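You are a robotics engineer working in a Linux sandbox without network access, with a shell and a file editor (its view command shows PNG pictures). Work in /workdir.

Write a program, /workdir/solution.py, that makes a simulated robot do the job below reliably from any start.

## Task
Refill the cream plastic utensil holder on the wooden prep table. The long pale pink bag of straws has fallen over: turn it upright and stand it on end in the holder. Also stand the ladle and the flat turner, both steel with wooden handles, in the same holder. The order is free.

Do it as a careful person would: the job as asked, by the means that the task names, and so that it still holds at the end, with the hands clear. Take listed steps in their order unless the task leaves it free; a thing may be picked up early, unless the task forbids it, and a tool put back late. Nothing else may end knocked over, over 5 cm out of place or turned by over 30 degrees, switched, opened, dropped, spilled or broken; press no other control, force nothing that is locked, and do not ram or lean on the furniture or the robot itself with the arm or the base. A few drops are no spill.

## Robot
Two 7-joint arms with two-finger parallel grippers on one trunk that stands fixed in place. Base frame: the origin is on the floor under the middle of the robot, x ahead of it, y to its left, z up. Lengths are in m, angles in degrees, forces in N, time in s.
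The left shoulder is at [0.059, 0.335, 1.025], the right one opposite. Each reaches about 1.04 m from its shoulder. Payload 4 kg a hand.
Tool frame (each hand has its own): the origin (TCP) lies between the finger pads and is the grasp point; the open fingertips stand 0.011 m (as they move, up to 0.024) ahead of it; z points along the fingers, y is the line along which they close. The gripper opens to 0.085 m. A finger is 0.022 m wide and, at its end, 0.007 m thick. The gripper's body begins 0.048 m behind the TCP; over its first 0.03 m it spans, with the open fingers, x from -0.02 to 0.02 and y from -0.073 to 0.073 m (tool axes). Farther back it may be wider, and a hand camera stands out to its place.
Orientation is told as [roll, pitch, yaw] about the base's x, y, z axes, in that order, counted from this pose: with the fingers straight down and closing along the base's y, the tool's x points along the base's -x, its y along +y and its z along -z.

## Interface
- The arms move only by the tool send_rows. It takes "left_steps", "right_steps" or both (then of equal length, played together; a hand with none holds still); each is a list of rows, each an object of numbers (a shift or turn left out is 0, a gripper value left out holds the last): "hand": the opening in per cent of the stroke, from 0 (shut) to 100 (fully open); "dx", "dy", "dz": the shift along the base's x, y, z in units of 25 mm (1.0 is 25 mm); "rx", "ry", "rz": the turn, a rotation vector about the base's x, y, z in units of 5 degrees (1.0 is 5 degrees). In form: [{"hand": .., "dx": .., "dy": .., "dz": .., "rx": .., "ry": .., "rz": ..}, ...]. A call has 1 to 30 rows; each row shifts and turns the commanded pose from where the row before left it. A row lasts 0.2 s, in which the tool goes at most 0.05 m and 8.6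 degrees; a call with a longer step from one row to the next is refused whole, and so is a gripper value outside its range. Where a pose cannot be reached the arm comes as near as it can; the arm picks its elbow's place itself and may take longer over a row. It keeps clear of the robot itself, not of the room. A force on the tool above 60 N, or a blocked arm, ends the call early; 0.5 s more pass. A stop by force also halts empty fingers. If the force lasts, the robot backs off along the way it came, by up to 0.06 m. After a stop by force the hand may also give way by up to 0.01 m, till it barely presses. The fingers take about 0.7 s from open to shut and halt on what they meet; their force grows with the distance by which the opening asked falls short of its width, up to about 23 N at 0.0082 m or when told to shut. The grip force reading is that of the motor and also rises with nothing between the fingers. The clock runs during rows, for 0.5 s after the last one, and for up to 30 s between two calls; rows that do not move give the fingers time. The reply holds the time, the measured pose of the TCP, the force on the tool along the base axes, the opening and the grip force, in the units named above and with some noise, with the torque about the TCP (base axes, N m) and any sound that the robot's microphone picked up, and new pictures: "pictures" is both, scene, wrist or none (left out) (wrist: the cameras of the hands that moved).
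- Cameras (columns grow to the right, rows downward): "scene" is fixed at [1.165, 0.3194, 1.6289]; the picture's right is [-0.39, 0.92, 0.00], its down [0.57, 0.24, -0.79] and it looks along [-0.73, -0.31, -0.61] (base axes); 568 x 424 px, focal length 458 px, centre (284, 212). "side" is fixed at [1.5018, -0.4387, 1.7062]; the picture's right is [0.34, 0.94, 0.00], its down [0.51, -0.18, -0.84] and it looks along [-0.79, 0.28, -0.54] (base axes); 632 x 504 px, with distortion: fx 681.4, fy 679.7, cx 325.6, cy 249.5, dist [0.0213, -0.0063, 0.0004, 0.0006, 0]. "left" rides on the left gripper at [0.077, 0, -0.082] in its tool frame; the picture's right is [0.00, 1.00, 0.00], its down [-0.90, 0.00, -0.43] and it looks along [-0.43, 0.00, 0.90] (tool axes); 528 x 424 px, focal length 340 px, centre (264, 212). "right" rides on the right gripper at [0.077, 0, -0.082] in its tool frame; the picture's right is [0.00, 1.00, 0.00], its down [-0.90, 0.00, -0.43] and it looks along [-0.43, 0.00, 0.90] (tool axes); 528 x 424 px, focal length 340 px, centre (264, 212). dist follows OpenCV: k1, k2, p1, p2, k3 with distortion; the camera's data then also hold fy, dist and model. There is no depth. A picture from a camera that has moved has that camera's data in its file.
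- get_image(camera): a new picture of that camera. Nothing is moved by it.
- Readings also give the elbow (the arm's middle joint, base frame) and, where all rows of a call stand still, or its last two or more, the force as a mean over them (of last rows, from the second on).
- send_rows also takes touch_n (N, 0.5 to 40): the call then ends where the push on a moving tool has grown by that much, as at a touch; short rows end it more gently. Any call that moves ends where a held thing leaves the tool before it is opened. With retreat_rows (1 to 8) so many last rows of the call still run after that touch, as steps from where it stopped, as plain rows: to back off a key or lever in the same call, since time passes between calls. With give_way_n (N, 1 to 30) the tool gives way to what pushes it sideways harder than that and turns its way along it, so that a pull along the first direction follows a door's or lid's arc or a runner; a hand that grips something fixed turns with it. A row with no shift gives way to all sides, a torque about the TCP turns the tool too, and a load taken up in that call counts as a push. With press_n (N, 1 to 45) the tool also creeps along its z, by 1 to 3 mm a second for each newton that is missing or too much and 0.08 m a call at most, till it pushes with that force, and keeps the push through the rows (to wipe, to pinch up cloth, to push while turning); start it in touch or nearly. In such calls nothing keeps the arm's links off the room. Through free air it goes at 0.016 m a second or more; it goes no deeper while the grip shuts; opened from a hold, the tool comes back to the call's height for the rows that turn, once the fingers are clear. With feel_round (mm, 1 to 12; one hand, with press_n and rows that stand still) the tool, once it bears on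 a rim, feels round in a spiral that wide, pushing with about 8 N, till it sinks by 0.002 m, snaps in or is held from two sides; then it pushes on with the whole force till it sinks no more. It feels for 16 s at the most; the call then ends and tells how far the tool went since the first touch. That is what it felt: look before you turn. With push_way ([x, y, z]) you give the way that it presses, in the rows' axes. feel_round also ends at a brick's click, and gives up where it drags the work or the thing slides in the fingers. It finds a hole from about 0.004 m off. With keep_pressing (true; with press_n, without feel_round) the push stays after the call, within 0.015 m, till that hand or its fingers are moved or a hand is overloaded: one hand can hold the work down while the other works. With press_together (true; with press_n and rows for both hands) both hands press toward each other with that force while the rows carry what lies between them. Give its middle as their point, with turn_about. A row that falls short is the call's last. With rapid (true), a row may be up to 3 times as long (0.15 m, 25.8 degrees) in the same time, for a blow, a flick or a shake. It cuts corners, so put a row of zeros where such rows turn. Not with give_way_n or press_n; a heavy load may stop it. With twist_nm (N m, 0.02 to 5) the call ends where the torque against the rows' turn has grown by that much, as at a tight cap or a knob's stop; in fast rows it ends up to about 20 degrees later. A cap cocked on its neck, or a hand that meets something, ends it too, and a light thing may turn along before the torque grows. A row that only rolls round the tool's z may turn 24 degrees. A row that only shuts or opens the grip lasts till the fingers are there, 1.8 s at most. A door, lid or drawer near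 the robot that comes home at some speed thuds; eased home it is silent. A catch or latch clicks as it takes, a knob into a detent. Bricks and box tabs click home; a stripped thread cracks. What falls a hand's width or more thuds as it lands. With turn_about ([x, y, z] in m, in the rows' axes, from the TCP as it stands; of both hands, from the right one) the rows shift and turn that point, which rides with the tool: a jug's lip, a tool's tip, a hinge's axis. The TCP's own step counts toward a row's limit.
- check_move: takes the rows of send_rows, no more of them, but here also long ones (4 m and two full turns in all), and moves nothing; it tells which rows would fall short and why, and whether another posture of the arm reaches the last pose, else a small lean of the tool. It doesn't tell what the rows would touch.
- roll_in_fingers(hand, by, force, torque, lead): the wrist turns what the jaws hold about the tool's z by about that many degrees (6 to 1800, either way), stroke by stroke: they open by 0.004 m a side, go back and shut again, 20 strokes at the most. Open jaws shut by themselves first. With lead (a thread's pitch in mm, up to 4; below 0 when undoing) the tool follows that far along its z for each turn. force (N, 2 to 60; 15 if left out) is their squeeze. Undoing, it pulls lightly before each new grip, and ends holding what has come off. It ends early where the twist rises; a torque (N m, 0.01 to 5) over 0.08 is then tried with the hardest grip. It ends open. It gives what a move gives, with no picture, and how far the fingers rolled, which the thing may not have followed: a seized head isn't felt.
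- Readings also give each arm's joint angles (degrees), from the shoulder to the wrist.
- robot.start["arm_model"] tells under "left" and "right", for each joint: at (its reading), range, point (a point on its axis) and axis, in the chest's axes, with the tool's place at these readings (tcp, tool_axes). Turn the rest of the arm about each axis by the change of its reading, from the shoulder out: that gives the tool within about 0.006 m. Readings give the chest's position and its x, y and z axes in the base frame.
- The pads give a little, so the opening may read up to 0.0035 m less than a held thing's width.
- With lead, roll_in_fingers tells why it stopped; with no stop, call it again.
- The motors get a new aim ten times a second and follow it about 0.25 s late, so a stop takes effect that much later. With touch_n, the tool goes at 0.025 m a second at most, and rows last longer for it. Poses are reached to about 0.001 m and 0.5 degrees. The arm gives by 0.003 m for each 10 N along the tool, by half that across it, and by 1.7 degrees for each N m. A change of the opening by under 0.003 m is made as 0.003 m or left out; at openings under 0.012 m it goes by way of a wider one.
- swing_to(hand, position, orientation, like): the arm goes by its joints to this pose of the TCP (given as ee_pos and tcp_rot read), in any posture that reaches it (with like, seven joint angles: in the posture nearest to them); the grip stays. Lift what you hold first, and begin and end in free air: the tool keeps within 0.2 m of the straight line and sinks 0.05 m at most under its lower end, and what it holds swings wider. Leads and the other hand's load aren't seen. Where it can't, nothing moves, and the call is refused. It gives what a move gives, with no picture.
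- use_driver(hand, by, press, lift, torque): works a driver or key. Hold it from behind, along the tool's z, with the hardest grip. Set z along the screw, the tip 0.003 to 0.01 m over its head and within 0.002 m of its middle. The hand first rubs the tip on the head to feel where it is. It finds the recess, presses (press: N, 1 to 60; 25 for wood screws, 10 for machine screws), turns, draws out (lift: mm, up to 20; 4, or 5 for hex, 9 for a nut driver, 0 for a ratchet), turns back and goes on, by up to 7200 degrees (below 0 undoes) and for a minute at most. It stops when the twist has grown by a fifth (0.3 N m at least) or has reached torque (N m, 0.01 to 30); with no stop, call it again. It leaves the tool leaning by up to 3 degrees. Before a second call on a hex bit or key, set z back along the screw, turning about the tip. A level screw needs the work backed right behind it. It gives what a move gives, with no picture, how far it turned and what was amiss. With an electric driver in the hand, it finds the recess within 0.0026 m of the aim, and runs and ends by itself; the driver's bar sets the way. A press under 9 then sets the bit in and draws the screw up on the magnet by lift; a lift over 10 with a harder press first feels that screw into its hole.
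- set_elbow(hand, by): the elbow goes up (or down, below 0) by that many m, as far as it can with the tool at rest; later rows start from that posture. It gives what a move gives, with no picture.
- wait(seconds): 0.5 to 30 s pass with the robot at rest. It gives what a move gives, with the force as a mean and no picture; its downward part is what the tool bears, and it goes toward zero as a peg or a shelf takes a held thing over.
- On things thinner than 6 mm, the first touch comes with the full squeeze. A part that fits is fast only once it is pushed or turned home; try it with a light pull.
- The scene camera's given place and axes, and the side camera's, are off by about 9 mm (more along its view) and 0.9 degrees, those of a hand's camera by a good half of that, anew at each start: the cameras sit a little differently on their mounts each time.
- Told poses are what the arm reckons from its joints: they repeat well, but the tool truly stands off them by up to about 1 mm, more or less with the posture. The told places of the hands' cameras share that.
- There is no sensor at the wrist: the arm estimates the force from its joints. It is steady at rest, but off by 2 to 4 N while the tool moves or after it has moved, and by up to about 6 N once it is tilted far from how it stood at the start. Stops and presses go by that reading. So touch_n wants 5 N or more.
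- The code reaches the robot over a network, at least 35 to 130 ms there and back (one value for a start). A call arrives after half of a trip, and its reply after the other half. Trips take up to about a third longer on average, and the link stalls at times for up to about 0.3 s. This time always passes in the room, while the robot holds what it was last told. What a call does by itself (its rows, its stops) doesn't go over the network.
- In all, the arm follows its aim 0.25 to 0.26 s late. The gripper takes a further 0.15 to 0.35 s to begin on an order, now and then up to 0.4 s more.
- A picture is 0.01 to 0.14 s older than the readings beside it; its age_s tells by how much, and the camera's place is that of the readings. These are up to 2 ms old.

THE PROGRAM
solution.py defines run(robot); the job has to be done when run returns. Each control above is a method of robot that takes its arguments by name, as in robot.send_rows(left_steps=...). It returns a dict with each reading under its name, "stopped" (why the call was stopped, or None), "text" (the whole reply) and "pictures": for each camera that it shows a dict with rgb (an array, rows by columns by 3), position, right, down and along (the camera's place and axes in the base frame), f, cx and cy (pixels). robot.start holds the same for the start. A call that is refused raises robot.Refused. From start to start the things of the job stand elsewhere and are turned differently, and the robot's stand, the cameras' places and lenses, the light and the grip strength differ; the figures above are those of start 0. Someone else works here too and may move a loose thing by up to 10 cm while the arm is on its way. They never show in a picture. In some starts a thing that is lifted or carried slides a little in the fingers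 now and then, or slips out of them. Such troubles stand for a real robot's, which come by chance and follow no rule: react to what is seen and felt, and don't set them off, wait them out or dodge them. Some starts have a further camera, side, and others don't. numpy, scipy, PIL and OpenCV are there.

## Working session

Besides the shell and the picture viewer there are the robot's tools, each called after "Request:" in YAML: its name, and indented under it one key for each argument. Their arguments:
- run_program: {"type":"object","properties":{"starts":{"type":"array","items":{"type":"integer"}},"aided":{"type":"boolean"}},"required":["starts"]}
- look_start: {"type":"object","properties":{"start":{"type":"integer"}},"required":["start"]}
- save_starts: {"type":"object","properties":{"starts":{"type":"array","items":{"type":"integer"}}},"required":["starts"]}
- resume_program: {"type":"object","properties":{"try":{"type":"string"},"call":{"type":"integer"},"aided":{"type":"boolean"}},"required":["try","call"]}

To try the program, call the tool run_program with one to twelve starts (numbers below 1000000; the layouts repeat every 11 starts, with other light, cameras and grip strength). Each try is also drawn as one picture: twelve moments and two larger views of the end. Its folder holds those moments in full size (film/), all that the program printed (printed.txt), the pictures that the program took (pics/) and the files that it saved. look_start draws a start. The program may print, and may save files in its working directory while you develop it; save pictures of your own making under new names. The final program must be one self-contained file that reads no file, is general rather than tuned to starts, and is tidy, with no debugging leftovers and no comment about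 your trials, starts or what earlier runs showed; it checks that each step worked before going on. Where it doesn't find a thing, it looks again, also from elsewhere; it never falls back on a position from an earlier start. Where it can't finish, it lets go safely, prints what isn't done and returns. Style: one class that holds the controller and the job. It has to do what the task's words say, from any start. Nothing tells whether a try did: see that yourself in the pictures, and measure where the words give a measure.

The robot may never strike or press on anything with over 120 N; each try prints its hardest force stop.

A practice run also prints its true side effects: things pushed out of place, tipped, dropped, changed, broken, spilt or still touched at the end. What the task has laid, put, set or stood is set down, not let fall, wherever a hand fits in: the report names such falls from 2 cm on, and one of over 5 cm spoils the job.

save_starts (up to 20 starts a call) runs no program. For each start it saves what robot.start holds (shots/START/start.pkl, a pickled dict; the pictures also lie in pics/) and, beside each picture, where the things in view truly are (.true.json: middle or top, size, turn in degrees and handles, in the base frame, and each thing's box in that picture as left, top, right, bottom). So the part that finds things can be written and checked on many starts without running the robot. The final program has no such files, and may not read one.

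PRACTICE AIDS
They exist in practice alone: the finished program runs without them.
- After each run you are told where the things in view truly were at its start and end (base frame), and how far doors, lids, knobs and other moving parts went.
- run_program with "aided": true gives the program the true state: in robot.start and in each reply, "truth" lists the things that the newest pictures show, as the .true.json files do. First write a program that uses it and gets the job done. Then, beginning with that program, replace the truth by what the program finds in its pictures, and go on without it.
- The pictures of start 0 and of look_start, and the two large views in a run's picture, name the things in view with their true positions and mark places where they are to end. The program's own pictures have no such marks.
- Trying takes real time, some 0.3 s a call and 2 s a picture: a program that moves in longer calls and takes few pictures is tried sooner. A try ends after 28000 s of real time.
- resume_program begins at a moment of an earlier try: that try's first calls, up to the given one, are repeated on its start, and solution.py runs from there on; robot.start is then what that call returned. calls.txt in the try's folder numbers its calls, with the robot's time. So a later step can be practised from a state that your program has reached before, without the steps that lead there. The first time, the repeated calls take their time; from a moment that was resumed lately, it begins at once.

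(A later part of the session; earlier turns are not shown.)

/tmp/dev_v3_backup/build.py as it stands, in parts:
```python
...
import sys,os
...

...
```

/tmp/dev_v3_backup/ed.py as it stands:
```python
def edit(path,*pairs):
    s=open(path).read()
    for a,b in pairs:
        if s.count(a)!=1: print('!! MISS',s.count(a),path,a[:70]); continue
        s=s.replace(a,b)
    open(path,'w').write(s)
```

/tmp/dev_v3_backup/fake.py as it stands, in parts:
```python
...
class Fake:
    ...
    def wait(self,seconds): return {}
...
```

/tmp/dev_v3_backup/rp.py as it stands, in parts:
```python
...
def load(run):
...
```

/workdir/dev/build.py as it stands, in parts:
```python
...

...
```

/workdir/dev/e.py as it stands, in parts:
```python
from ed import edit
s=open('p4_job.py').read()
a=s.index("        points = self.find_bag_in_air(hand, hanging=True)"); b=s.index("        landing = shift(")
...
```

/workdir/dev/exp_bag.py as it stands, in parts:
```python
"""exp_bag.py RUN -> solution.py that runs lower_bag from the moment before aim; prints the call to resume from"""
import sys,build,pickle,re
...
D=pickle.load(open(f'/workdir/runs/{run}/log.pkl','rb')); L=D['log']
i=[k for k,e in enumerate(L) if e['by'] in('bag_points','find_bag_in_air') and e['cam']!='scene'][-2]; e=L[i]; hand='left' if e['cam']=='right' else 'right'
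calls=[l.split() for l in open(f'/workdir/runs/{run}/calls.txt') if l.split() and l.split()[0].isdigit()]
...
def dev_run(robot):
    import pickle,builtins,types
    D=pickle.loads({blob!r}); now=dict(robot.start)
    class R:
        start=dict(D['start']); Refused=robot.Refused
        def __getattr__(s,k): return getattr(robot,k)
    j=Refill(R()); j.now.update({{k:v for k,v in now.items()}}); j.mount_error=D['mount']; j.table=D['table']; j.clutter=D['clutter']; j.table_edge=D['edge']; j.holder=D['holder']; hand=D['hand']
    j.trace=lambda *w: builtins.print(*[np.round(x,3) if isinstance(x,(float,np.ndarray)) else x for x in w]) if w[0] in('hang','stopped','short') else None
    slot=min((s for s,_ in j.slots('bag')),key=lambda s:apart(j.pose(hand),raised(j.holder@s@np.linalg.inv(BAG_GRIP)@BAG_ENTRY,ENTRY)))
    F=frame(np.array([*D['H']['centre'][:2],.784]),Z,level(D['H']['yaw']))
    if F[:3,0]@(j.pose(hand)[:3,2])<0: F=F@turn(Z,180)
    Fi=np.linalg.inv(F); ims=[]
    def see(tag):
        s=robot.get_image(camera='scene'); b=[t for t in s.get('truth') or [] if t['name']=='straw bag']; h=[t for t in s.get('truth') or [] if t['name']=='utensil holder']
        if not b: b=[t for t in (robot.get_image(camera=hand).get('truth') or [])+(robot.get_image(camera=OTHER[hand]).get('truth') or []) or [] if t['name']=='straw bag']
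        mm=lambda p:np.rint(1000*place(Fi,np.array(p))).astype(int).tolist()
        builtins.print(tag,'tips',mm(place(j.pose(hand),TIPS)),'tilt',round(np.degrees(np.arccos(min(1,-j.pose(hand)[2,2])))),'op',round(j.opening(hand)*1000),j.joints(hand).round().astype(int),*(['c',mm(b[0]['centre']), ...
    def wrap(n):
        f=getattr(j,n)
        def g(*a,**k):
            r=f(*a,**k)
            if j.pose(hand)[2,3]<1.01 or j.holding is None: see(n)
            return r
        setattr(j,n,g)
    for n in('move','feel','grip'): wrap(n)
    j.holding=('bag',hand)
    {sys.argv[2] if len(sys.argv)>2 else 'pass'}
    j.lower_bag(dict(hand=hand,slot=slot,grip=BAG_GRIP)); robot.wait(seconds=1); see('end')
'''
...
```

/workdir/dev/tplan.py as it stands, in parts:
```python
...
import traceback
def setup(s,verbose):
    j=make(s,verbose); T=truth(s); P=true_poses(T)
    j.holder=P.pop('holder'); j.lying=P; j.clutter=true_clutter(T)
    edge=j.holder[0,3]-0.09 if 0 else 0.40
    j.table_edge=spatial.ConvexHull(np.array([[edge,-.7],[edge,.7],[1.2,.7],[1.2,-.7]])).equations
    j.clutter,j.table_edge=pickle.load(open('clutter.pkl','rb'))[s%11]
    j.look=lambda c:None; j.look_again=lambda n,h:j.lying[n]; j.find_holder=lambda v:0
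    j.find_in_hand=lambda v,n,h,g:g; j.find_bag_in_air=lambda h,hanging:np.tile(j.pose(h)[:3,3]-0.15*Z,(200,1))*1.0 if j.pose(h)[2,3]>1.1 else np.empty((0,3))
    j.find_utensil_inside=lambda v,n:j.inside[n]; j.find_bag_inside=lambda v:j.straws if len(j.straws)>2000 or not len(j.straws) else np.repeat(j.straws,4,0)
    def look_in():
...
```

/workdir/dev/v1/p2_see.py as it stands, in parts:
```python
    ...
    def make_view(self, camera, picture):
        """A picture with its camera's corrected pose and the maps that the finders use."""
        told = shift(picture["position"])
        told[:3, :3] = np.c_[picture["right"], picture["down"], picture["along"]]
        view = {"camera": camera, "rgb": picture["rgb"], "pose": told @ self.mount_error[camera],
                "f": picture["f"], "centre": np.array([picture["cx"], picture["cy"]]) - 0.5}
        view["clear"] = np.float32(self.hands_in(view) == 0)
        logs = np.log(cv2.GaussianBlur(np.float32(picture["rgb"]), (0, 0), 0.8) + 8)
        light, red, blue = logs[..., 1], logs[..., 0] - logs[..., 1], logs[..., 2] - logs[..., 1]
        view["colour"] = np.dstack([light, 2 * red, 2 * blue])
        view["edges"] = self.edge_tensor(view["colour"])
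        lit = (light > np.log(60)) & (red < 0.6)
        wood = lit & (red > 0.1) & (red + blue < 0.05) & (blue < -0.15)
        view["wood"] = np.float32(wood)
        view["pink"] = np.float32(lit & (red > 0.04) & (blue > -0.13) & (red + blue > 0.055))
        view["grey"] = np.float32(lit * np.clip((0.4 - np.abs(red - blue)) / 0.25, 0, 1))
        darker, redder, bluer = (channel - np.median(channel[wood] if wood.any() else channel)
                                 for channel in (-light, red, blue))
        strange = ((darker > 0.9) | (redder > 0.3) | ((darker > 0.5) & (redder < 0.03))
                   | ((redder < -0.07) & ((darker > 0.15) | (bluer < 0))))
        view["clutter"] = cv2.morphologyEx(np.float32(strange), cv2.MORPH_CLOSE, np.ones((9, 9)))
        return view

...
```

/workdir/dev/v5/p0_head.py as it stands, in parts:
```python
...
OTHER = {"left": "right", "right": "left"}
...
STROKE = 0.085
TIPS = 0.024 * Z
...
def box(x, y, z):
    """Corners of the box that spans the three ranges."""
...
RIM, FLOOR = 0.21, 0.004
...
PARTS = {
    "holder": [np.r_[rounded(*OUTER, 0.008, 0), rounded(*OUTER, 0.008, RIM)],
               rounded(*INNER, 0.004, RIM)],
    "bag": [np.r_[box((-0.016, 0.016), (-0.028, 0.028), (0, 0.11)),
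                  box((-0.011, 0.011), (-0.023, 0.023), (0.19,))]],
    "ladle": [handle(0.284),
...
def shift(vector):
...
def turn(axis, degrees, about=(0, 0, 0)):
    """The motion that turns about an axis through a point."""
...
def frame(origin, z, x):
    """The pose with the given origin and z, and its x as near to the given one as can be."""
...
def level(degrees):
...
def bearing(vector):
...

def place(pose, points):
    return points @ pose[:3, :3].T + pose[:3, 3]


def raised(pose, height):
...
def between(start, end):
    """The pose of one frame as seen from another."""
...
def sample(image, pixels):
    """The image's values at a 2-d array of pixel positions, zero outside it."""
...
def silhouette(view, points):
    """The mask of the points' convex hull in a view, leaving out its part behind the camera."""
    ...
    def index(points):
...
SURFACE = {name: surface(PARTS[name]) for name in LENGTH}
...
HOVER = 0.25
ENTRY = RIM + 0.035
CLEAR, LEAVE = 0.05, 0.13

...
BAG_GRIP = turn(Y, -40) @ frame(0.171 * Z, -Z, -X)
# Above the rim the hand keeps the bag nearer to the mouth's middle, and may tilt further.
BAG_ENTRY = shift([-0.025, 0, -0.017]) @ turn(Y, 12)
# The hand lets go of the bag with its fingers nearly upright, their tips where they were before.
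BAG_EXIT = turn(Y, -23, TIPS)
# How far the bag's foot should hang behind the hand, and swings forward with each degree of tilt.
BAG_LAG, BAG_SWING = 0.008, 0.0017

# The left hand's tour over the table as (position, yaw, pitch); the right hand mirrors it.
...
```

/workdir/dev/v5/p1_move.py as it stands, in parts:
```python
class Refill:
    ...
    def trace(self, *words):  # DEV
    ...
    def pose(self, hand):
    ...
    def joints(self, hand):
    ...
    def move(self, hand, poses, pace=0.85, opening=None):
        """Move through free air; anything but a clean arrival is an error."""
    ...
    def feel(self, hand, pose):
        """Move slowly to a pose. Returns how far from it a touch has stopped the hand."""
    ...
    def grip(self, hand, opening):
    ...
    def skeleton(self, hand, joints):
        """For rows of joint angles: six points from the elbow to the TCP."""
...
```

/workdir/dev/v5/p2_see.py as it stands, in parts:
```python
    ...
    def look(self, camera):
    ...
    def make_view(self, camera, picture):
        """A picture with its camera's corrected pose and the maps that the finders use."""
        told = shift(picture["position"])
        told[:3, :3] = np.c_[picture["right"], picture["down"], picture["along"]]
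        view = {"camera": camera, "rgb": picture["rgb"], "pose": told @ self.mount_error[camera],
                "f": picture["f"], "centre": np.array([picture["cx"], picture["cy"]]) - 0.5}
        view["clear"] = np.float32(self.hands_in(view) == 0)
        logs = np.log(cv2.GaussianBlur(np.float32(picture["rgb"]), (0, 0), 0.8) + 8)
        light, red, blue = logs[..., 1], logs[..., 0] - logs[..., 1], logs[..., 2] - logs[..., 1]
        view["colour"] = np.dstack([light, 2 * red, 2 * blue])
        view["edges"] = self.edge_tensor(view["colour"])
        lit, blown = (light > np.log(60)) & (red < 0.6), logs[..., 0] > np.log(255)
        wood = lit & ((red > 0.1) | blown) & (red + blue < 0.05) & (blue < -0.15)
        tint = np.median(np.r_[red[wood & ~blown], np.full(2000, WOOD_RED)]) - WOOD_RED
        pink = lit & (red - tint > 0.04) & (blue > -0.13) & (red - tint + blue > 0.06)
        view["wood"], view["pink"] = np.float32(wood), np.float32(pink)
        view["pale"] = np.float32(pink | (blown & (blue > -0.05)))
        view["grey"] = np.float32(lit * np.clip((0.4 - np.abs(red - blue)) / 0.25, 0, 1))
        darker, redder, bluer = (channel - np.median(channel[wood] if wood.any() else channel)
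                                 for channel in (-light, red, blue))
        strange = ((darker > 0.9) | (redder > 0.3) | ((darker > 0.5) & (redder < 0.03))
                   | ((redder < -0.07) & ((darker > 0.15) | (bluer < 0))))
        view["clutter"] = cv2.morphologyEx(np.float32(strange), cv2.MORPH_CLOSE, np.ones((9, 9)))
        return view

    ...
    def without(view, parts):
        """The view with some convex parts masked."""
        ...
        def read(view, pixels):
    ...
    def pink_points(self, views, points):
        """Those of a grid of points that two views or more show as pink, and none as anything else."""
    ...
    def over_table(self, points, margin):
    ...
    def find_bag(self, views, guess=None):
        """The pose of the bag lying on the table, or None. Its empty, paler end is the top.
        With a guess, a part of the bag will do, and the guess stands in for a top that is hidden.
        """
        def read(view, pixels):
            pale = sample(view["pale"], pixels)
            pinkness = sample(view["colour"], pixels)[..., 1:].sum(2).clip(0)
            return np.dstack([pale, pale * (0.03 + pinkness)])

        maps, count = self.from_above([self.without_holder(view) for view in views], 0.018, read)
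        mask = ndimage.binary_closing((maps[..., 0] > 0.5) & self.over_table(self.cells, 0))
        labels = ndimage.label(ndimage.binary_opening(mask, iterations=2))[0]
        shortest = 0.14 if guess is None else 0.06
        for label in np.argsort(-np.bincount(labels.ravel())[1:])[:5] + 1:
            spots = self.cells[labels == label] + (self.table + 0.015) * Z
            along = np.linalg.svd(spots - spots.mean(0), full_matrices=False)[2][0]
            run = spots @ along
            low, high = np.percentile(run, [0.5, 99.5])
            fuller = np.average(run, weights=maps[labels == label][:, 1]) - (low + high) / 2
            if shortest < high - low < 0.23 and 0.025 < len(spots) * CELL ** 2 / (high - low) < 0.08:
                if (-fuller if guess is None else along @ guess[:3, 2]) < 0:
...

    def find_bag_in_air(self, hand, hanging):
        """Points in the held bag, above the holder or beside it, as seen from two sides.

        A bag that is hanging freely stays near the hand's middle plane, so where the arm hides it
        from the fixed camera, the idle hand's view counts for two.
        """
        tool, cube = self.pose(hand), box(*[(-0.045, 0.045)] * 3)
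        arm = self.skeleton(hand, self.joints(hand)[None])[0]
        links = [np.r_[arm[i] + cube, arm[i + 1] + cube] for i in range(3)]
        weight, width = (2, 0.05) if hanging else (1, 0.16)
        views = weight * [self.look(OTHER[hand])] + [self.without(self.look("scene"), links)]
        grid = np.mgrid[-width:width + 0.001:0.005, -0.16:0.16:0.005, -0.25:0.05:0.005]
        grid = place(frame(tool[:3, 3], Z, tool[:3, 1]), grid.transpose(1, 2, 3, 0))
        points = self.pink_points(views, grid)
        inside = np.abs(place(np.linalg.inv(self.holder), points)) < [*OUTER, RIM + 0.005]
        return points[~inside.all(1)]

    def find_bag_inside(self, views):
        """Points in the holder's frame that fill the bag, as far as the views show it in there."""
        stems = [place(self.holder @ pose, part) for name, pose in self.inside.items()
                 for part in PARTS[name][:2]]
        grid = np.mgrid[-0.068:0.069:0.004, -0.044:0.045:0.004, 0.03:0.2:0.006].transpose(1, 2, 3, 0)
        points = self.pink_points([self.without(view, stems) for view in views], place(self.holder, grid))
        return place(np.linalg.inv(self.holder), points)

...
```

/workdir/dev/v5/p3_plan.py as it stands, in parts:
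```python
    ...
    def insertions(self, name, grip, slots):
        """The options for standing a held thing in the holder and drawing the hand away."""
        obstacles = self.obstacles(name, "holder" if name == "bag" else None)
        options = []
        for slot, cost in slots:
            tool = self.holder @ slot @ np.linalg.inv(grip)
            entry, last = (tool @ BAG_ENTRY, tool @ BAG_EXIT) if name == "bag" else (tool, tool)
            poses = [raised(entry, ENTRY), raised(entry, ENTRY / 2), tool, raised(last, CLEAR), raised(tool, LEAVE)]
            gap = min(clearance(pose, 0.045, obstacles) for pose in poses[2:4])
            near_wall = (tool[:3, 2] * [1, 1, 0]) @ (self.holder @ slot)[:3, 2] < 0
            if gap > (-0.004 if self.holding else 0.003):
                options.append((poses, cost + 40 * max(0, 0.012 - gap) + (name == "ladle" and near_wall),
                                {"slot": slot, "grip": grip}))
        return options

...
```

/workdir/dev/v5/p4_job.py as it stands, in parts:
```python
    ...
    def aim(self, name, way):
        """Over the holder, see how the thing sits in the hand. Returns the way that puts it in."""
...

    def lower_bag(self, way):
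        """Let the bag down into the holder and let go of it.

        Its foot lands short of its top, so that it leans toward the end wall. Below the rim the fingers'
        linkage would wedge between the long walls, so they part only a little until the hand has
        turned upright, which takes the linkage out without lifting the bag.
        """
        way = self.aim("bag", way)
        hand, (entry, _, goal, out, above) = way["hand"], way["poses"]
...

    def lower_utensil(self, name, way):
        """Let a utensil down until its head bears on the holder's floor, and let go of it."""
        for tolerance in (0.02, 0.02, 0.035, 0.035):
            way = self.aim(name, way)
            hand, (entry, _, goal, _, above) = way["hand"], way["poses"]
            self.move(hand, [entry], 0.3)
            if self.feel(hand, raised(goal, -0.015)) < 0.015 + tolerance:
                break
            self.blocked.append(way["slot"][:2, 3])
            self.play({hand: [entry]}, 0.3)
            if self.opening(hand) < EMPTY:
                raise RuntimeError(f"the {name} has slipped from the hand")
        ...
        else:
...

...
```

```bash
cd /workdir/dev; python3 - <<'E'
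from ed import edit
import re
edit('p0_head.py',
("""# Above the rim the hand keeps the bag nearer to the mouth's middle, and may tilt further.
BAG_ENTRY = shift([-0.025, 0, -0.017]) @ turn(Y, 12)
# The hand lets go of the bag with its fingers nearly upright, their tips where they were before.
BAG_EXIT = turn(Y, -23, TIPS)
# How far the bag's foot should hang behind the hand, and swings forward with each degree of tilt.
BAG_LAG, BAG_SWING = 0.008, 0.0017
""","""# The hand's least, usual and greatest tilt with the bag. It lets go at the least.
LEAST_TILT, USUAL_TILT, MOST_TILT = 12, 35, 41
# How far the bag should lean toward the end wall, and what share of the hand's tilting it follows.
BAG_LEAN, BAG_FOLLOWS = 9, 0.6
# How far below the TCP the bag's foot is measured.
BAG_FOOT = 0.15
"""))
edit('p3_plan.py',
("""            entry, last = (tool @ BAG_ENTRY, tool @ BAG_EXIT) if name == "bag" else (tool, tool)
            poses = [raised(entry, ENTRY), raised(entry, ENTRY / 2), tool, raised(last, CLEAR), raised(tool, LEAVE)]
""","""            last = tool @ turn(Y, LEAST_TILT - USUAL_TILT, TIPS) if name == "bag" else tool
            poses = [raised(tool, ENTRY), raised(last, ENTRY / 2), tool, raised(last, CLEAR), raised(tool, LEAVE)]
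"""))
s=open('p2_see.py').read()
a=s.index('    def find_bag_in_air'); b=s.index('    def find_bag_inside')
s=s[:a]+'''    def find_hang(self, hand):
        """How the held bag hangs: its foot, its lean toward the hand's front, and how far it swings.

        It stays near the hand's middle plane, so where the arm hides it from the fixed camera, the
        idle hand's view counts for two.
        """
        tool, cube = self.pose(hand), box(*[(-0.045, 0.045)] * 3)
        arm = self.skeleton(hand, self.joints(hand)[None])[0]
        links = [np.r_[arm[i] + cube, arm[i + 1] + cube] for i in range(3)]
        plumb = frame(tool[:3, 3] - BAG_FOOT * Z, Z, np.cross(Z, tool[:3, 1]))
        grid = np.mgrid[-0.005:0.11:0.005, -0.12:0.1:0.003, -0.05:0.051:0.004][[1, 2, 0]].transpose(1, 2, 3, 0)
        lines = []
        for side, scene in [(self.look(OTHER[hand]), self.look("scene")) for _ in range(3)]:
            views = [side, side, self.without(scene, links)]
            layers = [self.pink_points(views, place(plumb, layer)) for layer in grid]
            middles = np.array([layer.mean(0) for layer in layers if len(layer) > 10])
            if len(middles) < 12:
                raise RuntimeError("the bag is not seen hanging from the hand")
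            lines.append(np.polyfit(middles[:, 2] - plumb[2, 3], middles, 1))
        slopes, feet = np.array(lines).transpose(1, 0, 2)
        lean = np.degrees(np.arctan(slopes.mean(0) @ plumb[:3, 0]))
        return feet.mean(0), lean, spatial.distance.pdist(feet).max()

    def bag_goes_in(self, hand):
        """Whether the idle hand sees the held bag in the holder's mouth, and not before its walls."""
        view = self.look(OTHER[hand])
        whole, mouth = (silhouette(view, place(self.holder, part)) for part in PARTS["holder"])
        walls = whole > cv2.dilate(mouth, np.ones((9, 9)))
        self.trace("goes in", view["pink"][mouth > 0].mean(), view["pink"][walls].mean())  # DEV
        return view["pink"][mouth > 0].mean() > 0.04 and view["pink"][walls].mean() < 0.01

'''+s[b:]
s=s.replace('''        view["wood"], view["pink"] = np.float32(wood), np.float32(pink)
''','''        view["wood"] = np.float32(wood)
        view["pink"] = cv2.morphologyEx(np.float32(pink), cv2.MORPH_OPEN, np.ones((5, 5)))
''')
open('p2_see.py','w').write(s)
s=open('p4_job.py').read()
a=s.index('    def lower_bag'); b=s.index('    def lower_utensil')
s=s[:a]+'''    def poise_bag(self, hand, usual):
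        """Tilt and shift the hand till the bag hangs still over the spot where it is to stand.

        The bag should lean toward the end wall ahead. The less it will, the nearer to the middle its
        foot goes, from where it cannot fall flat either way. Returns the pose in which to lower it,
        which is a variant of the usual one.
        """
        ground = frame(self.holder[:3, 3], Z, usual[:3, 2])
        limit = place(between(ground, usual), TIPS)
        for step in range(6):
            foot, lean, swing = self.find_hang(hand)
            tool = self.pose(hand)
            foot, tips = place(np.linalg.inv(ground), np.array([foot, place(tool, TIPS)]))
            tilt = np.degrees(np.arccos(-tool[2, 2]))
            change = np.clip(tilt + (lean - BAG_LEAN) / BAG_FOLLOWS, LEAST_TILT, MOST_TILT) - tilt
            change *= abs(change) > 4 and step < 3
            forward = 0.002 * (lean - BAG_FOLLOWS * change) - foot[0] - BAG_FOOT * np.radians(BAG_FOLLOWS * change)
            offset = np.array([np.clip(tips[0] + forward, -0.03, limit[0]) - tips[0], -foot[1], 0])
            self.trace("hang", "tilt", tilt, "lean", lean, "foot", foot[:2], "tips", tips[:2], "swing", swing, "->", change, offset[:2])  # DEV
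            if change or np.abs(offset).max() > 0.005:
                self.move(hand, [shift(ground[:3, :3] @ offset) @ tool @ turn(Y, change, TIPS)], 0.1)
            elif swing < 0.01:
                break
            self.now.update(self.robot.wait(seconds=1))
        limit[0] = place(between(ground, self.pose(hand)), TIPS)[0]
        limit[2] += 0.001 * max(0, tilt - USUAL_TILT)
        return shift(place(ground, limit) - place(self.pose(hand), TIPS)) @ self.pose(hand), tilt

    def lower_bag(self, way):
        """Let the bag down into the holder and let go of it.

        Below the rim the fingers' linkage would wedge between the long walls, so they part only a
        little until the hand has turned upright, which takes the linkage out without lifting the bag.
        """
        way = self.aim("bag", way)
        hand, (_, _, usual, _, above) = way["hand"], way["poses"]
        for _ in range(3):
            goal, tilt = self.poise_bag(hand, usual)
            entry = self.pose(hand)
            self.move(hand, [raised(entry, 0.09 - ENTRY)], 0.3)
            if self.bag_goes_in(hand):
                break
            self.move(hand, [entry], 0.3)
        else:
            raise RuntimeError("the bag does not go into the holder")
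        self.move(hand, [raised(goal, 0.045)], 0.2)
        if self.feel(hand, goal) > 0.012:
            raise RuntimeError("something is in the bag's way in the holder")
        self.holding, self.straws = None, place(way["slot"], SURFACE["bag"])
        upright = goal @ turn(Y, LEAST_TILT - tilt, TIPS)
        self.grip(hand, 0.0125)
        self.move(hand, [raised(upright, 0.003 - 0.001 * max(0, tilt - USUAL_TILT))], 0.4)
        self.grip(hand, 0.035)
        self.move(hand, [raised(upright, CLEAR)], 0.2)
        self.move(hand, [above], opening=STROKE)

'''+s[b:]
open('p4_job.py','w').write(s)
edit('exp_bag.py',("if e['by'] in('bag_points','find_bag_in_air') and e['cam']!='scene'][-2]","if L[k-1]['by']=='aim' and e['by']!='aim' and e['holding'] and e['holding'][0]=='bag' and e['cam']!='scene'][-1]"),
("@np.linalg.inv(BAG_GRIP)@BAG_ENTRY,ENTRY)))","@np.linalg.inv(BAG_GRIP),ENTRY)))\n    j.holding=('bag',hand); j.move(hand,[raised(j.holder@slot@np.linalg.inv(BAG_GRIP),ENTRY)],0.5)"),
("('hang','stopped','short')","('hang','stopped','short','goes in')"),
("j.joints(hand).round().astype(int),",""),
("if j.pose(hand)[2,3]<1.01 or j.holding is None: see(n)","if n!='move' or j.pose(hand)[2,3]<1.0: see(n)"),
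("robot.wait(seconds=1); see('end')","robot.wait(seconds=1); see('end'); pickle.dump(dict(D,log=j.log),open('log.pkl','wb'))"))
E
grep -n "BAG_ENTRY\|BAG_EXIT\|BAG_LAG\|BAG_SWING\|find_bag_in_air" p*.py; python3 exp_bag.py 030_start39
```

```text
030_start39 call 42
```

Request:
resume_program:
  try: "030_start39"
  call: 42
  aided: true

```text
start 39: the program crashed; ended at 61 s after 13 calls; force stops 0; side effects: farbag4 is still touched; picture: runs/032_start39/film.png
truly, at the start (base frame, m): ladle middle [0.63, 0.342, 0.793], turned 90.0 degrees; turner middle [0.495, 0.38, 0.784], turned -93.0 degrees; straw bag middle [0.576, -0.31, 0.795], turned 169.0 degrees; utensil holder middle [0.531, 0.051, 0.885], turned -67.0 degrees
truly, at the end (base frame, m): ladle middle [0.63, 0.342, 0.793], turned 90.0 degrees; turner middle [0.495, 0.38, 0.784], turned -93.0 degrees; straw bag middle [0.514, 0.1, 1.116]; utensil holder middle [0.531, 0.051, 0.885], turned -67.0 degrees
hang tilt 35.301 lean -8.473 foot [ 0.06  -0.009] tips [ 0.057 -0.   ] swing 0.007 -> -23.301 [-0.012  0.009]
short right hand would fall short: row 1 (row 1: joint 6 at its end (1 is at the shoulder); short by 0.01 m and 22.0 degrees; no clear posture reaches the last pose from here; it does with the tool turned by [28.0, -11.0, -4.0] degrees about the base axes)
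Traceback (most recent call last):
  File "solution.py", line 1546, in run
    return dev_run(robot)  # DEV
  File "solution.py", line 1593, in dev_run
    j.lower_bag(dict(hand=hand,slot=slot,grip=BAG_GRIP)); robot.wait(seconds=1); see('end'); pickle.dump(dict(D,log=j.log),open('log.pkl','wb'))
    ~~~~~~~~~~~^^^^^^^^^^^^^^^^^^^^^^^^^^^^^^^^^^^^^^^^^
  File "solution.py", line 1431, in lower_bag
    goal, tilt = self.poise_bag(hand, usual)
                 ~~~~~~~~~~~~~~^^^^^^^^^^^^^
  File "solution.py", line 1414, in poise_bag
    self.move(hand, [shift(ground[:3, :3] @ offset) @ tool @ turn(Y, change, TIPS)], 0.1)
    ~~~~~~~~~^^^^^^^^^^^^^^^^^^^^^^^^^^^^^^^^^^^^^^^^^^^^^^^^^^^^^^^^^^^^^^^^^^^^^^^^^^^^
  File "solution.py", line 1586, in g
    r=f(*a,**k)
  File "solution.py", line 360, in move
    raise RuntimeError("the arm cannot go the planned way")
RuntimeError: the arm cannot go the planned way
```

```bash
cd /workdir/dev; python3 - <<'E'
from ed import edit
edit('p0_head.py',("ENTRY = RIM + 0.035\n","ENTRY, ENTERED = RIM + 0.035, 0.155\n"))
edit('p3_plan.py',("raised(last, ENTRY / 2)","raised(last, ENTERED)"))
edit('p2_see.py',("""        lines = []
        for side,""","""        grid = [layer for layer in place(plumb, grid) if layer[0, 0, 2] > self.table + RIM + 0.003]
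        lines = []
        for side,"""),("self.pink_points(views, place(plumb, layer))","self.pink_points(views, layer)"),("len(middles) < 12","len(middles) < 10"))
s=open('p4_job.py').read()
a=s.index('    def poise_bag'); b=s.index('    def lower_utensil')
s=s[:a]+'''    def poise_bag(self, hand, usual, entered):
        """Shift the hand till the bag hangs still over the spot where it is to stand.

        Once the bag's foot has entered the holder, the hand also tilts till the bag leans toward the
        end wall ahead. The less it does, the nearer to the middle its foot goes, from where it cannot
        fall flat either way. Returns the pose in which to let go, a variant of the usual one.
        """
        ground = frame(self.holder[:3, 3], Z, usual[:3, 2])
        goal = place(between(ground, usual), TIPS)
        for step in range(5):
            self.now.update(self.robot.wait(seconds=0.8))
            foot, lean, swing = self.find_hang(hand)
            tool = self.pose(hand)
            foot, tips = place(np.linalg.inv(ground), np.array([foot, place(tool, TIPS)]))
            change = np.clip(tilt_of(tool) + (lean - BAG_LEAN) / BAG_FOLLOWS, LEAST_TILT, MOST_TILT) - tilt_of(tool)
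            change *= entered and abs(change) > 4 and step < 3
            spot = np.clip(0.002 * (lean - BAG_FOLLOWS * change), -0.02, 0.025)
            forward = spot - foot[0] - BAG_FOOT * np.radians(BAG_FOLLOWS * change)
            offset = np.array([np.clip(forward, -0.03 - tips[0], goal[0] - tips[0]), -(tips if entered else foot)[1], 0])
            self.trace("hang", "tilt", round(tilt_of(tool)), "lean", round(lean), "foot", np.rint(1000 * foot[:2]), "tips", np.rint(1000 * tips[:2]), "swing", round(1000 * swing), "->", round(change), np.rint(1000 * offset[:2]))  # DEV
            if change or np.abs(offset).max() > 0.005:
                self.move(hand, [shift(ground[:3, :3] @ offset) @ tool @ turn(Y, change, TIPS)], 0.1)
            elif swing < 0.01 or entered:
                break
        tool = self.pose(hand)
        goal[0] = place(between(ground, tool), TIPS)[0]
        goal[2] += 0.001 * max(0, tilt_of(tool) - USUAL_TILT)
        return shift(place(ground, goal) - place(tool, TIPS)) @ tool

    def lower_bag(self, way):
        """Let the bag down into the holder and let go of it.

        Below the rim the fingers' linkage would wedge between the long walls, so they part only a
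        little until the hand has turned upright, which takes the linkage out without lifting the bag.
        """
        way = self.aim("bag", way)
        hand, (entry, _, usual, _, above) = way["hand"], way["poses"]
        for _ in range(3):
            self.poise_bag(hand, usual, entered=False)
            self.move(hand, [raised(self.pose(hand), ENTERED - ENTRY)], 0.3)
            if self.bag_goes_in(hand):
                goal = self.poise_bag(hand, usual, entered=True)
                self.move(hand, [raised(goal, 0.08)], 0.3)
                if self.bag_goes_in(hand):
                    break
            self.move(hand, [raised(usual, ENTERED), entry], 0.2)
        else:
            raise RuntimeError("the bag does not go into the holder")
        self.move(hand, [raised(goal, 0.045)], 0.2)
        if self.feel(hand, goal) > 0.012:
            raise RuntimeError("something is in the bag's way in the holder")
        self.holding, self.straws = None, place(way["slot"], SURFACE["bag"])
        upright = goal @ turn(Y, LEAST_TILT - tilt_of(goal), TIPS)
        upright = raised(upright, (place(usual, TIPS) - place(goal, TIPS))[2] + 0.003)
        self.grip(hand, 0.0125)
        self.move(hand, [upright], 0.4)
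        self.grip(hand, 0.035)
        self.move(hand, [raised(upright, CLEAR)], 0.2)
        self.move(hand, [above], opening=STROKE)

'''+s[b:]
open('p4_job.py','w').write(s)
edit('p0_head.py',('''def place(pose, points):''','''def tilt_of(tool):
    """How many degrees a hand's fingers point away from straight down."""
    return np.degrees(np.arccos(-tool[2, 2]))


def place(pose, points):'''))
E
python3 exp_bag.py 030_start39; cat tp.sh; (sh tp.sh > tp.out 2>&1 &)
```

```text
030_start39 call 42
python3 tplan.py 0 1 2 3 4 5 > /tmp/a.txt 2>&1 & python3 tplan.py 6 7 8 9 10 > /tmp/b.txt 2>&1; wait; cat /tmp/a.txt /tmp/b.txt | tr -d "',"
```

Request:
resume_program:
  try: "030_start39"
  call: 42
  aided: true

```text
start 39: the program ran to its end; ended at 104 s after 79 calls; force stops 0; side effects: none; picture: runs/033_start39/film.png
truly, at the start (base frame, m): ladle middle [0.63, 0.342, 0.793], turned 90.0 degrees; turner middle [0.495, 0.38, 0.784], turned -93.0 degrees; straw bag middle [0.576, -0.31, 0.795], turned 169.0 degrees; utensil holder middle [0.531, 0.051, 0.885], turned -67.0 degrees
truly, at the end (base frame, m): ladle middle [0.63, 0.342, 0.793], turned 90.0 degrees; utensil box top [0.531, 0.051, 0.784], turned -67.0 degrees; turner middle [0.495, 0.38, 0.784], turned -93.0 degrees; straw bag middle [0.536, 0.011, 0.86]; utensil holder middle [0.531, 0.051, 0.885], turned -67.0 degrees; chilli middle [0.77, 0.12, 0.807], turned 90.0 degrees; basil bunch middle [0.79, 0.0, 0.816], turned 100.0 degrees; chilli middle [0.795, 0.12, 0.807], turned 98.0 degrees; lime middle [0.79, 0.21, 0.822], turned 90.0 degrees; chilli middle [0.82, 0.12, 0.807], turned 106.0 degrees; morning pill box sunday lid middle [0.741, 0.31,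 0.804], turned to -0.0 degrees (shut 0.0, open 110.0); morning pill box saturday lid middle [0.741, 0.34, 0.804], turned to -0.0 degrees (shut 0.0, open 110.0); stone pestle middle [0.79, -0.165, 0.865], turned 90.0 degrees
truly, parts that move: morning pill box sunday lid turns from 0 (shut) to 110 (open) degrees: -0 at the start, -0 to -0 on the way, -0 at the end; morning pill box saturday lid turns from 0 (shut) to 110 (open) degrees: -0 at the start, -0 to -0 on the way, -0 at the end; morning pill box friday lid turns from 0 (shut) to 110 (open) degrees: -0 at the start, -0 to -0 on the way, -0 at the end
hang tilt 35 lean -8 foot [56. -7.] tips [57.  0.] swing 1 -> 0 [-71.   7.]
hang tilt 35 lean -7 foot [-10.   1.] tips [-14.   8.] swing 3 -> 0 [-4. -1.]
goes in 0.41846758 0.0
hang tilt 35 lean -3 foot [-15.  -4.] tips [-14.   8.] swing 3 -> -20 [65. -8.]
hang tilt 15 lean 0 foot [41.  3.] tips [50.  1.] swing 2 -> 0 [-41.  -1.]
hang tilt 15 lean 2 foot [-3. -9.] tips [ 9. -1.] swing 2 -> 0 [6. 1.]
hang tilt 15 lean 1 foot [ 2. -2.] tips [15.  1.] swing 5 -> 0 [ 1. -1.]
goes in 0.3718873 0.0
feel tips [15, 0, 163] tilt 15 op 2 c [2, -2, 93] x -16 24 top 185 H [1, 0]
grip tips [15, 0, 163] tilt 15 op 13 c [-38, 11, 77] x -69 18 top 165 H [1, 0]
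move tips [15, 0, 166] tilt 12 op 13 c [-38, 11, 76] x -69 18 top 164 H [1, 0]
grip tips [14, 0, 166] tilt 12 op 35 c [-38, 11, 76] x -69 18 top 164 H [1, 0]
end tips [58, 0, 293] tilt 35 op 85 c [-38, 11, 76] x -69 18 top 164 H [1, 0]
```

```bash
cd /workdir/dev; python3 - <<'E'
from ed import edit
edit('p4_job.py',("""            change *= entered and abs(change) > 4 and step < 3
            spot = np.clip(0.002 * (lean - BAG_FOLLOWS * change), -0.02, 0.025)
            forward = spot - foot[0] - BAG_FOOT * np.radians(BAG_FOLLOWS * change)
            offset = np.array([np.clip(forward, -0.03 - tips[0], goal[0] - tips[0]), -(tips if entered else foot)[1], 0])
""","""            change *= entered and abs(change) > 4 and step < 2
            forward = 0 if change else np.clip(0.002 * lean, -0.02, 0.025) - foot[0]
            forward = np.clip(tips[0] + forward, -0.03, goal[0]) - tips[0]
            offset = np.array([forward, -tips[1] if entered else -foot[1], 0])
"""))
E
sleep 45; cat tp.out | cut -c1-200; python3 show.py 030_start34 4 0.8 21 22 23 24 25 26 27 28 29 30 31 32
```

```text
start 0
   bag 3  (right 0.41 (0.023 15 1) head 82 tilt 35 [0.029 0.0 0.018] [0.09 0.0 1.0])
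Traceback (most recent call last):
  File "/workdir/dev/tplan.py" line 48 in <module>
    t=time.process_time(); print(starts); j=setup(slen(sys.argv)==2); job(j)
                                                                          ~~~^^^
  File "/workdir/dev/tplan.py" line 43 in job
    try: j.put_in(n)
         ~~~~~~~~^^^
  File "<string>" line 1491 in put_in
  File "<string>" line 1438 in lower_bag
  File "<string>" line 1411 in poise_bag
  File "<string>" line 1003 in find_hang
  File "<string>" line 691 in without
TypeError: NoneType object is not subscriptable
start 6
   bag 3  (right 1.19 (0.021 8 1) head 113 tilt 35 [-0.029 0.0 0.018] [-0.09 0.0 1.0])
Traceback (most recent call last):
  File "/workdir/dev/tplan.py" line 48 in <module>
    t=time.process_time(); print(starts); j=setup(slen(sys.argv)==2); job(j)
                                                                          ~~~^^^
  File "/workdir/dev/tplan.py" line 43 in job
    try: j.put_in(n)
         ~~~~~~~~^^^
  File "<string>" line 1491 in put_in
  File "<string>" line 1438 in lower_bag
  File "<string>" line 1411 in poise_bag
  File "<string>" line 1003 in find_hang
  File "<string>" line 691 in without
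TypeError: NoneType object is not subscriptable
```

View /workdir/dev/m.png

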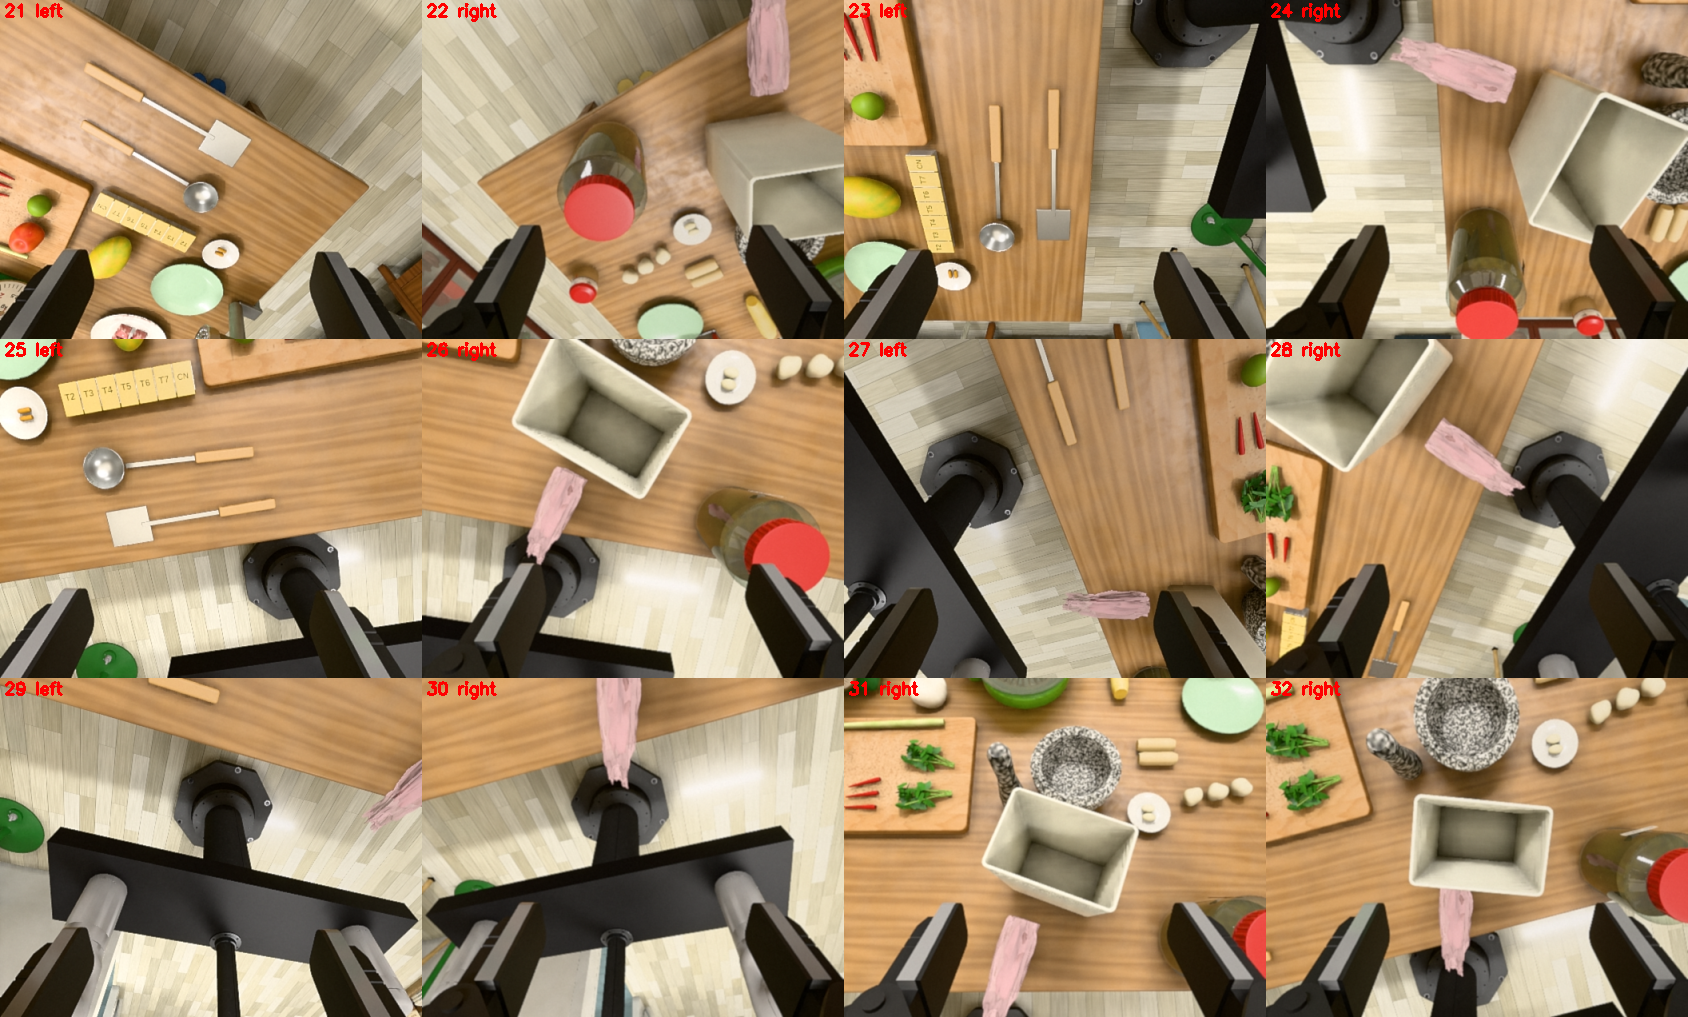

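```bash
cd /workdir/dev; grep -n "bag_in_air\|bag_points" *.py | grep -v "^t2[0-9]\|^t3[0-9]" | cut -c1-220; python3 - <<'E'
from ed import edit
edit('p2_see.py',("""            return np.dstack([pale, pale * (0.03 + pinkness)])
""","""            return np.dstack([pale, pale * (0.03 + pinkness), sample(view["pink"], pixels)])
"""),("""        mask = ndimage.binary_closing((maps[..., 0] > 0.5) & self.over_table(self.cells, 0))
        labels = ndimage.label(ndimage.binary_opening(mask, iterations=2))[0]
""","""        on_top, overhanging = (self.over_table(self.cells, margin) for margin in (0, -0.1))
        mask = ndimage.binary_closing(np.where(on_top, maps[..., 0], maps[..., 2] * overhanging) > 0.5)
        labels = ndimage.label(ndimage.binary_opening(mask, iterations=2))[0]
"""))
E
cat t7.py | head -30
```

```text
bag2.py:11:    bp=[e for e in L if e['by']=='bag_points' and e['cam']!='scene'][-2:]; out=[]
bag3.py:8:    idx=[i for i,e in enumerate(L) if e['by']=='bag_points' and e['cam']!='scene' and e['st'][('left' if e['cam']=='right' else 'right')+'_ee_pos'][2]>1.15]
e.py:3:a=s.index("        points = self.find_bag_in_air(hand, hanging=True)"); b=s.index("        landing = shift(")
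e.py:5:        points = self.find_bag_in_air(hand, hanging=True) - self.pose(hand)[:3, 3]
sol_v3_dev.py:954:    def find_bag_in_air(self, views, centre):
sol_v3_dev.py:1335:    def bag_points(self, hand):
sol_v3_dev.py:1338:        return self.find_bag_in_air(views, self.pose(hand)[:3, 3])
sol_v3_dev.py:1348:        points = self.bag_points(hand) - self.pose(hand)[:3, 3]
sol_v3_dev.py:1358:        beside = np.abs(place(np.linalg.inv(self.holder), self.bag_points(hand)))[:, :2] > OUTER + 0.005
tplan.py:10:    j.find_in_hand=lambda v,n,h,g:g; j.find_bag_in_air=lambda h,hanging:np.tile(j.pose(h)[:3,3]-0.15*Z,(200,1))*1.0 if j.pose(h)[2,3]>1.1 else np.empty((0,3))
"""replay the tours of runs: find things, compare with truth"""
from rp import *
import sys,time
def tru(E):
    T={}
    for e in E:
        for t in e['truth'] or []: T[t['name']]=t
    return T
for run in sys.argv[1:]:
  for d in sorted(glob.glob(f'/workdir/runs/{run}'),key=lambda d:(len(d),d)):
    j,L=load(d.split('/')[-1]); j.trace=lambda *a:None
    idx=[i for i,e in enumerate(L) if e['by'] in('tour','<listcomp>') ]
    groups=[]
    for i in idx:
        if groups and groups[-1][-1]==i-1: groups[-1].append(i)
        else: groups.append([i])
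    for g in [g for g in groups if len(g)>=10][:3]:
        g=g[:10]; t0=time.process_time()
        V=[view(j,L[i]) for i in g]; j.holder=next(e['holder'] for e in L[g[-1]+1:]+L[::-1] if e['holder'] is not None); j.find_holder(V)
        T=tru([L[i] for i in g]); want=[n for n in UTENSILS if n in T and T[n]['centre'][2]<0.85]
        U=j.find_utensils(V,want); U['bag']=j.find_bag(V); out=[]
        for n in LENGTH:
            t=T.get('straw bag' if n=='bag' else n); p=U.get(n)
            if p is None: out.append(f"{n}:None"+('' if t is None or t['centre'][2]>0.85 else ' MISSED')); continue
            if t is None or 'yaw' not in t: out.append(f'{n}: no truth'); continue
            c=place(p,LENGTH[n]/2*Z); ya=bearing(p[:3,2])-(t['yaw']-90 if n=='bag' else t['yaw']+180)
            out.append(f"{n}:{np.rint((c-t['centre'])*1000).astype(int)} {(ya+180)%360-180:.0f}")
        print(d[-8:],g[0],*out,round(time.process_time()-t0,1))
```

```bash
cd /workdir/dev; python3 - <<'E'
s=open('tplan.py').read()
a=s.index('j.find_bag_in_air='); b=s.index('\n',a)
s=s[:a]+"j.find_hang=lambda h:(j.pose(h)[:3,3]-0.15*Z-0.025*level(bearing(j.pose(h)[:3,2])),9+(35-tilt_of(j.pose(h)))*0.6-(14 if SOFT else 0),0); j.bag_goes_in=lambda h:True"+s[b:]
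s=s.replace("def setup","SOFT=1\ndef setup",1)
open('tplan.py','w').write(s)
E
cat > t33.py <<'E'
from rp import *
import sys
for run in sys.argv[1:]:
  for d in sorted(glob.glob(f'/workdir/runs/{run}'),key=lambda d:(len(d),d)):
    j,L=load(d.split('/')[-1]); j.trace=lambda *a:None
    idx=[i for i,e in enumerate(L) if e['by'] in('tour','<listcomp>') ]; groups=[]
    for i in idx:
        if groups and groups[-1][-1]==i-1: groups[-1].append(i)
        else: groups.append([i])
    out=[]
    for g in [g for g in groups if len(g)>=10][:3]:
        V=[view(j,L[i]) for i in g[:10]]; j.holder=next(e['holder'] for e in L[g[-1]+1:]+L[::-1] if e['holder'] is not None); p=j.find_bag(V)
        out.append(None if p is None else f"{place(p,0.095*Z)[:2]} {bearing(p[:3,2]):.0f}")
    print(d[-2:],*out,end=' | ')
E
python3 t33.py '030_*' '026_*'; echo; sh tp.sh | cut -c1-150 | grep -v "ladle\|turner" | paste - - | cut -c1-150
```

```text
32 [ 0.575 -0.312] 80 | 33 [ 0.525 -0.313] 80 None None | 34 [ 0.575 -0.312] 79 [ 0.483 -0.163] 163 [ 0.489 -0.167] 164 | 35 [ 0.526 -0.318] 90 | 36 [ 0.474 -0.311] 79 | 37 [ 0.476 -0.361] 79 | 38 [ 0.526 -0.311] 79 | 39 [ 0.575 -0.313] 79 None None | 40 [ 0.524 -0.362] 79 None None | 41 [ 0.525 -0.313] 79 None None | 42 [ 0.574 -0.314] 79 None | 43 [ 0.574 -0.311] 80 | 20 [ 0.575 -0.311] 79 None | 21 [ 0.576 -0.31 ] 80 | 22 [ 0.525 -0.313] 79 None None | 23 [ 0.576 -0.311] 79 None | 24 [ 0.528 -0.316] 89 [ 0.516 -0.294] 99 None | 25 [ 0.476 -0.31 ] 79 | 26 [ 0.473 -0.363] 79 None None | 27 [ 0.524 -0.315] 80 None None | 28 [ 0.575 -0.312] 80 None None | 29 [ 0.526 -0.362] 79 | 30 [ 0.525 -0.313] 79 None | 31 [ 0.575 -0.312] 80 [ 0.576 -0.223] 83 None | 
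start 0	   bag 3  (right 0.41 (0.023 15 1) head 82 tilt 35 [0.029 0.0 0.018] [0.09 0.0 1.0])
start 1	   bag 3  (right 0.68 (0.023 15 1) head 95 tilt 35 [0.029 0.0 0.018] [0.09 0.0 1.0])
start 2	   bag 0  None
   bag 13  (right 1.78 (0.1 -15 1) head 119 tilt 15 [-0.03 0.0 0.0] 30)	   bag 3  (right 0.59 (0.023 15 1) head 90 tilt 35 [0.029 0.0 0.018] [0.09 0.0
start 3	   bag 3  (right 0.48 (0.023 15 1) head 21 tilt 35 [0.029 0.0 0.018] [0.09 0.0 1.0])
   ROOM<0 left [  41.   29.   46.   36.  -27.  117. -117.]	start 4
   bag 0  None	   bag 15  (right 1.33 (0.1 0 1) head 0 tilt 0 [0.0 -0.0 0.0] 60)
   bag 3  (right 0.48 (0.023 15 1) head -34 tilt 35 [0.029 0.0 0.018] [0.09 0.0 1.0])	start 5
   bag 1  (right 0.8 (0.019 0 1) head 41 tilt 35 [-0.029 0.0 0.018] [-0.09 0.0 1.0])	   only 2 views into the holder
start 6	   bag 3  (right 1.19 (0.021 8 1) head 113 tilt 35 [-0.029 0.0 0.018] [-0.09 0.0 1.0])
start 7	   bag 3  (right 0.43 (0.023 15 1) head -7 tilt 35 [0.029 0.0 0.018] [0.09 0.0 1.0])
start 8	   bag 1  (right 1.54 (0.019 0 1) head -43 tilt 35 [0.029 0.0 0.018] [0.09 0.0 1.0])
start 9	   bag 3  (right 0.72 (0.021 8 1) head -13 tilt 35 [0.029 0.0 0.018] [0.09 0.0 1.0])
start 10	   bag 1  (right 1.28 (0.019 0 1) head 107 tilt 35 [0.029 0.0 0.018] [0.09 0.0 1.0])
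```

```bash
cd /workdir/dev; grep -c "== bag" ../runs/030_start35/trace.txt ../runs/030_start37/trace.txt ../runs/026_start24/trace.txt ../runs/026_start26/trace.txt; grep -n "SKIP" build.py p*.py | head -4; python3 build.py dev; mkdir -p v6; cp p*.py v6/
```

```text
../runs/030_start35/trace.txt:2
../runs/030_start37/trace.txt:2
../runs/026_start24/trace.txt:4
../runs/026_start26/trace.txt:2
build.py:9:SKIP={tuple(skip)!r}
p4_job.py:301:            if todo[0] in SKIP: tries[todo[0]] = 99; continue  # DEV
```

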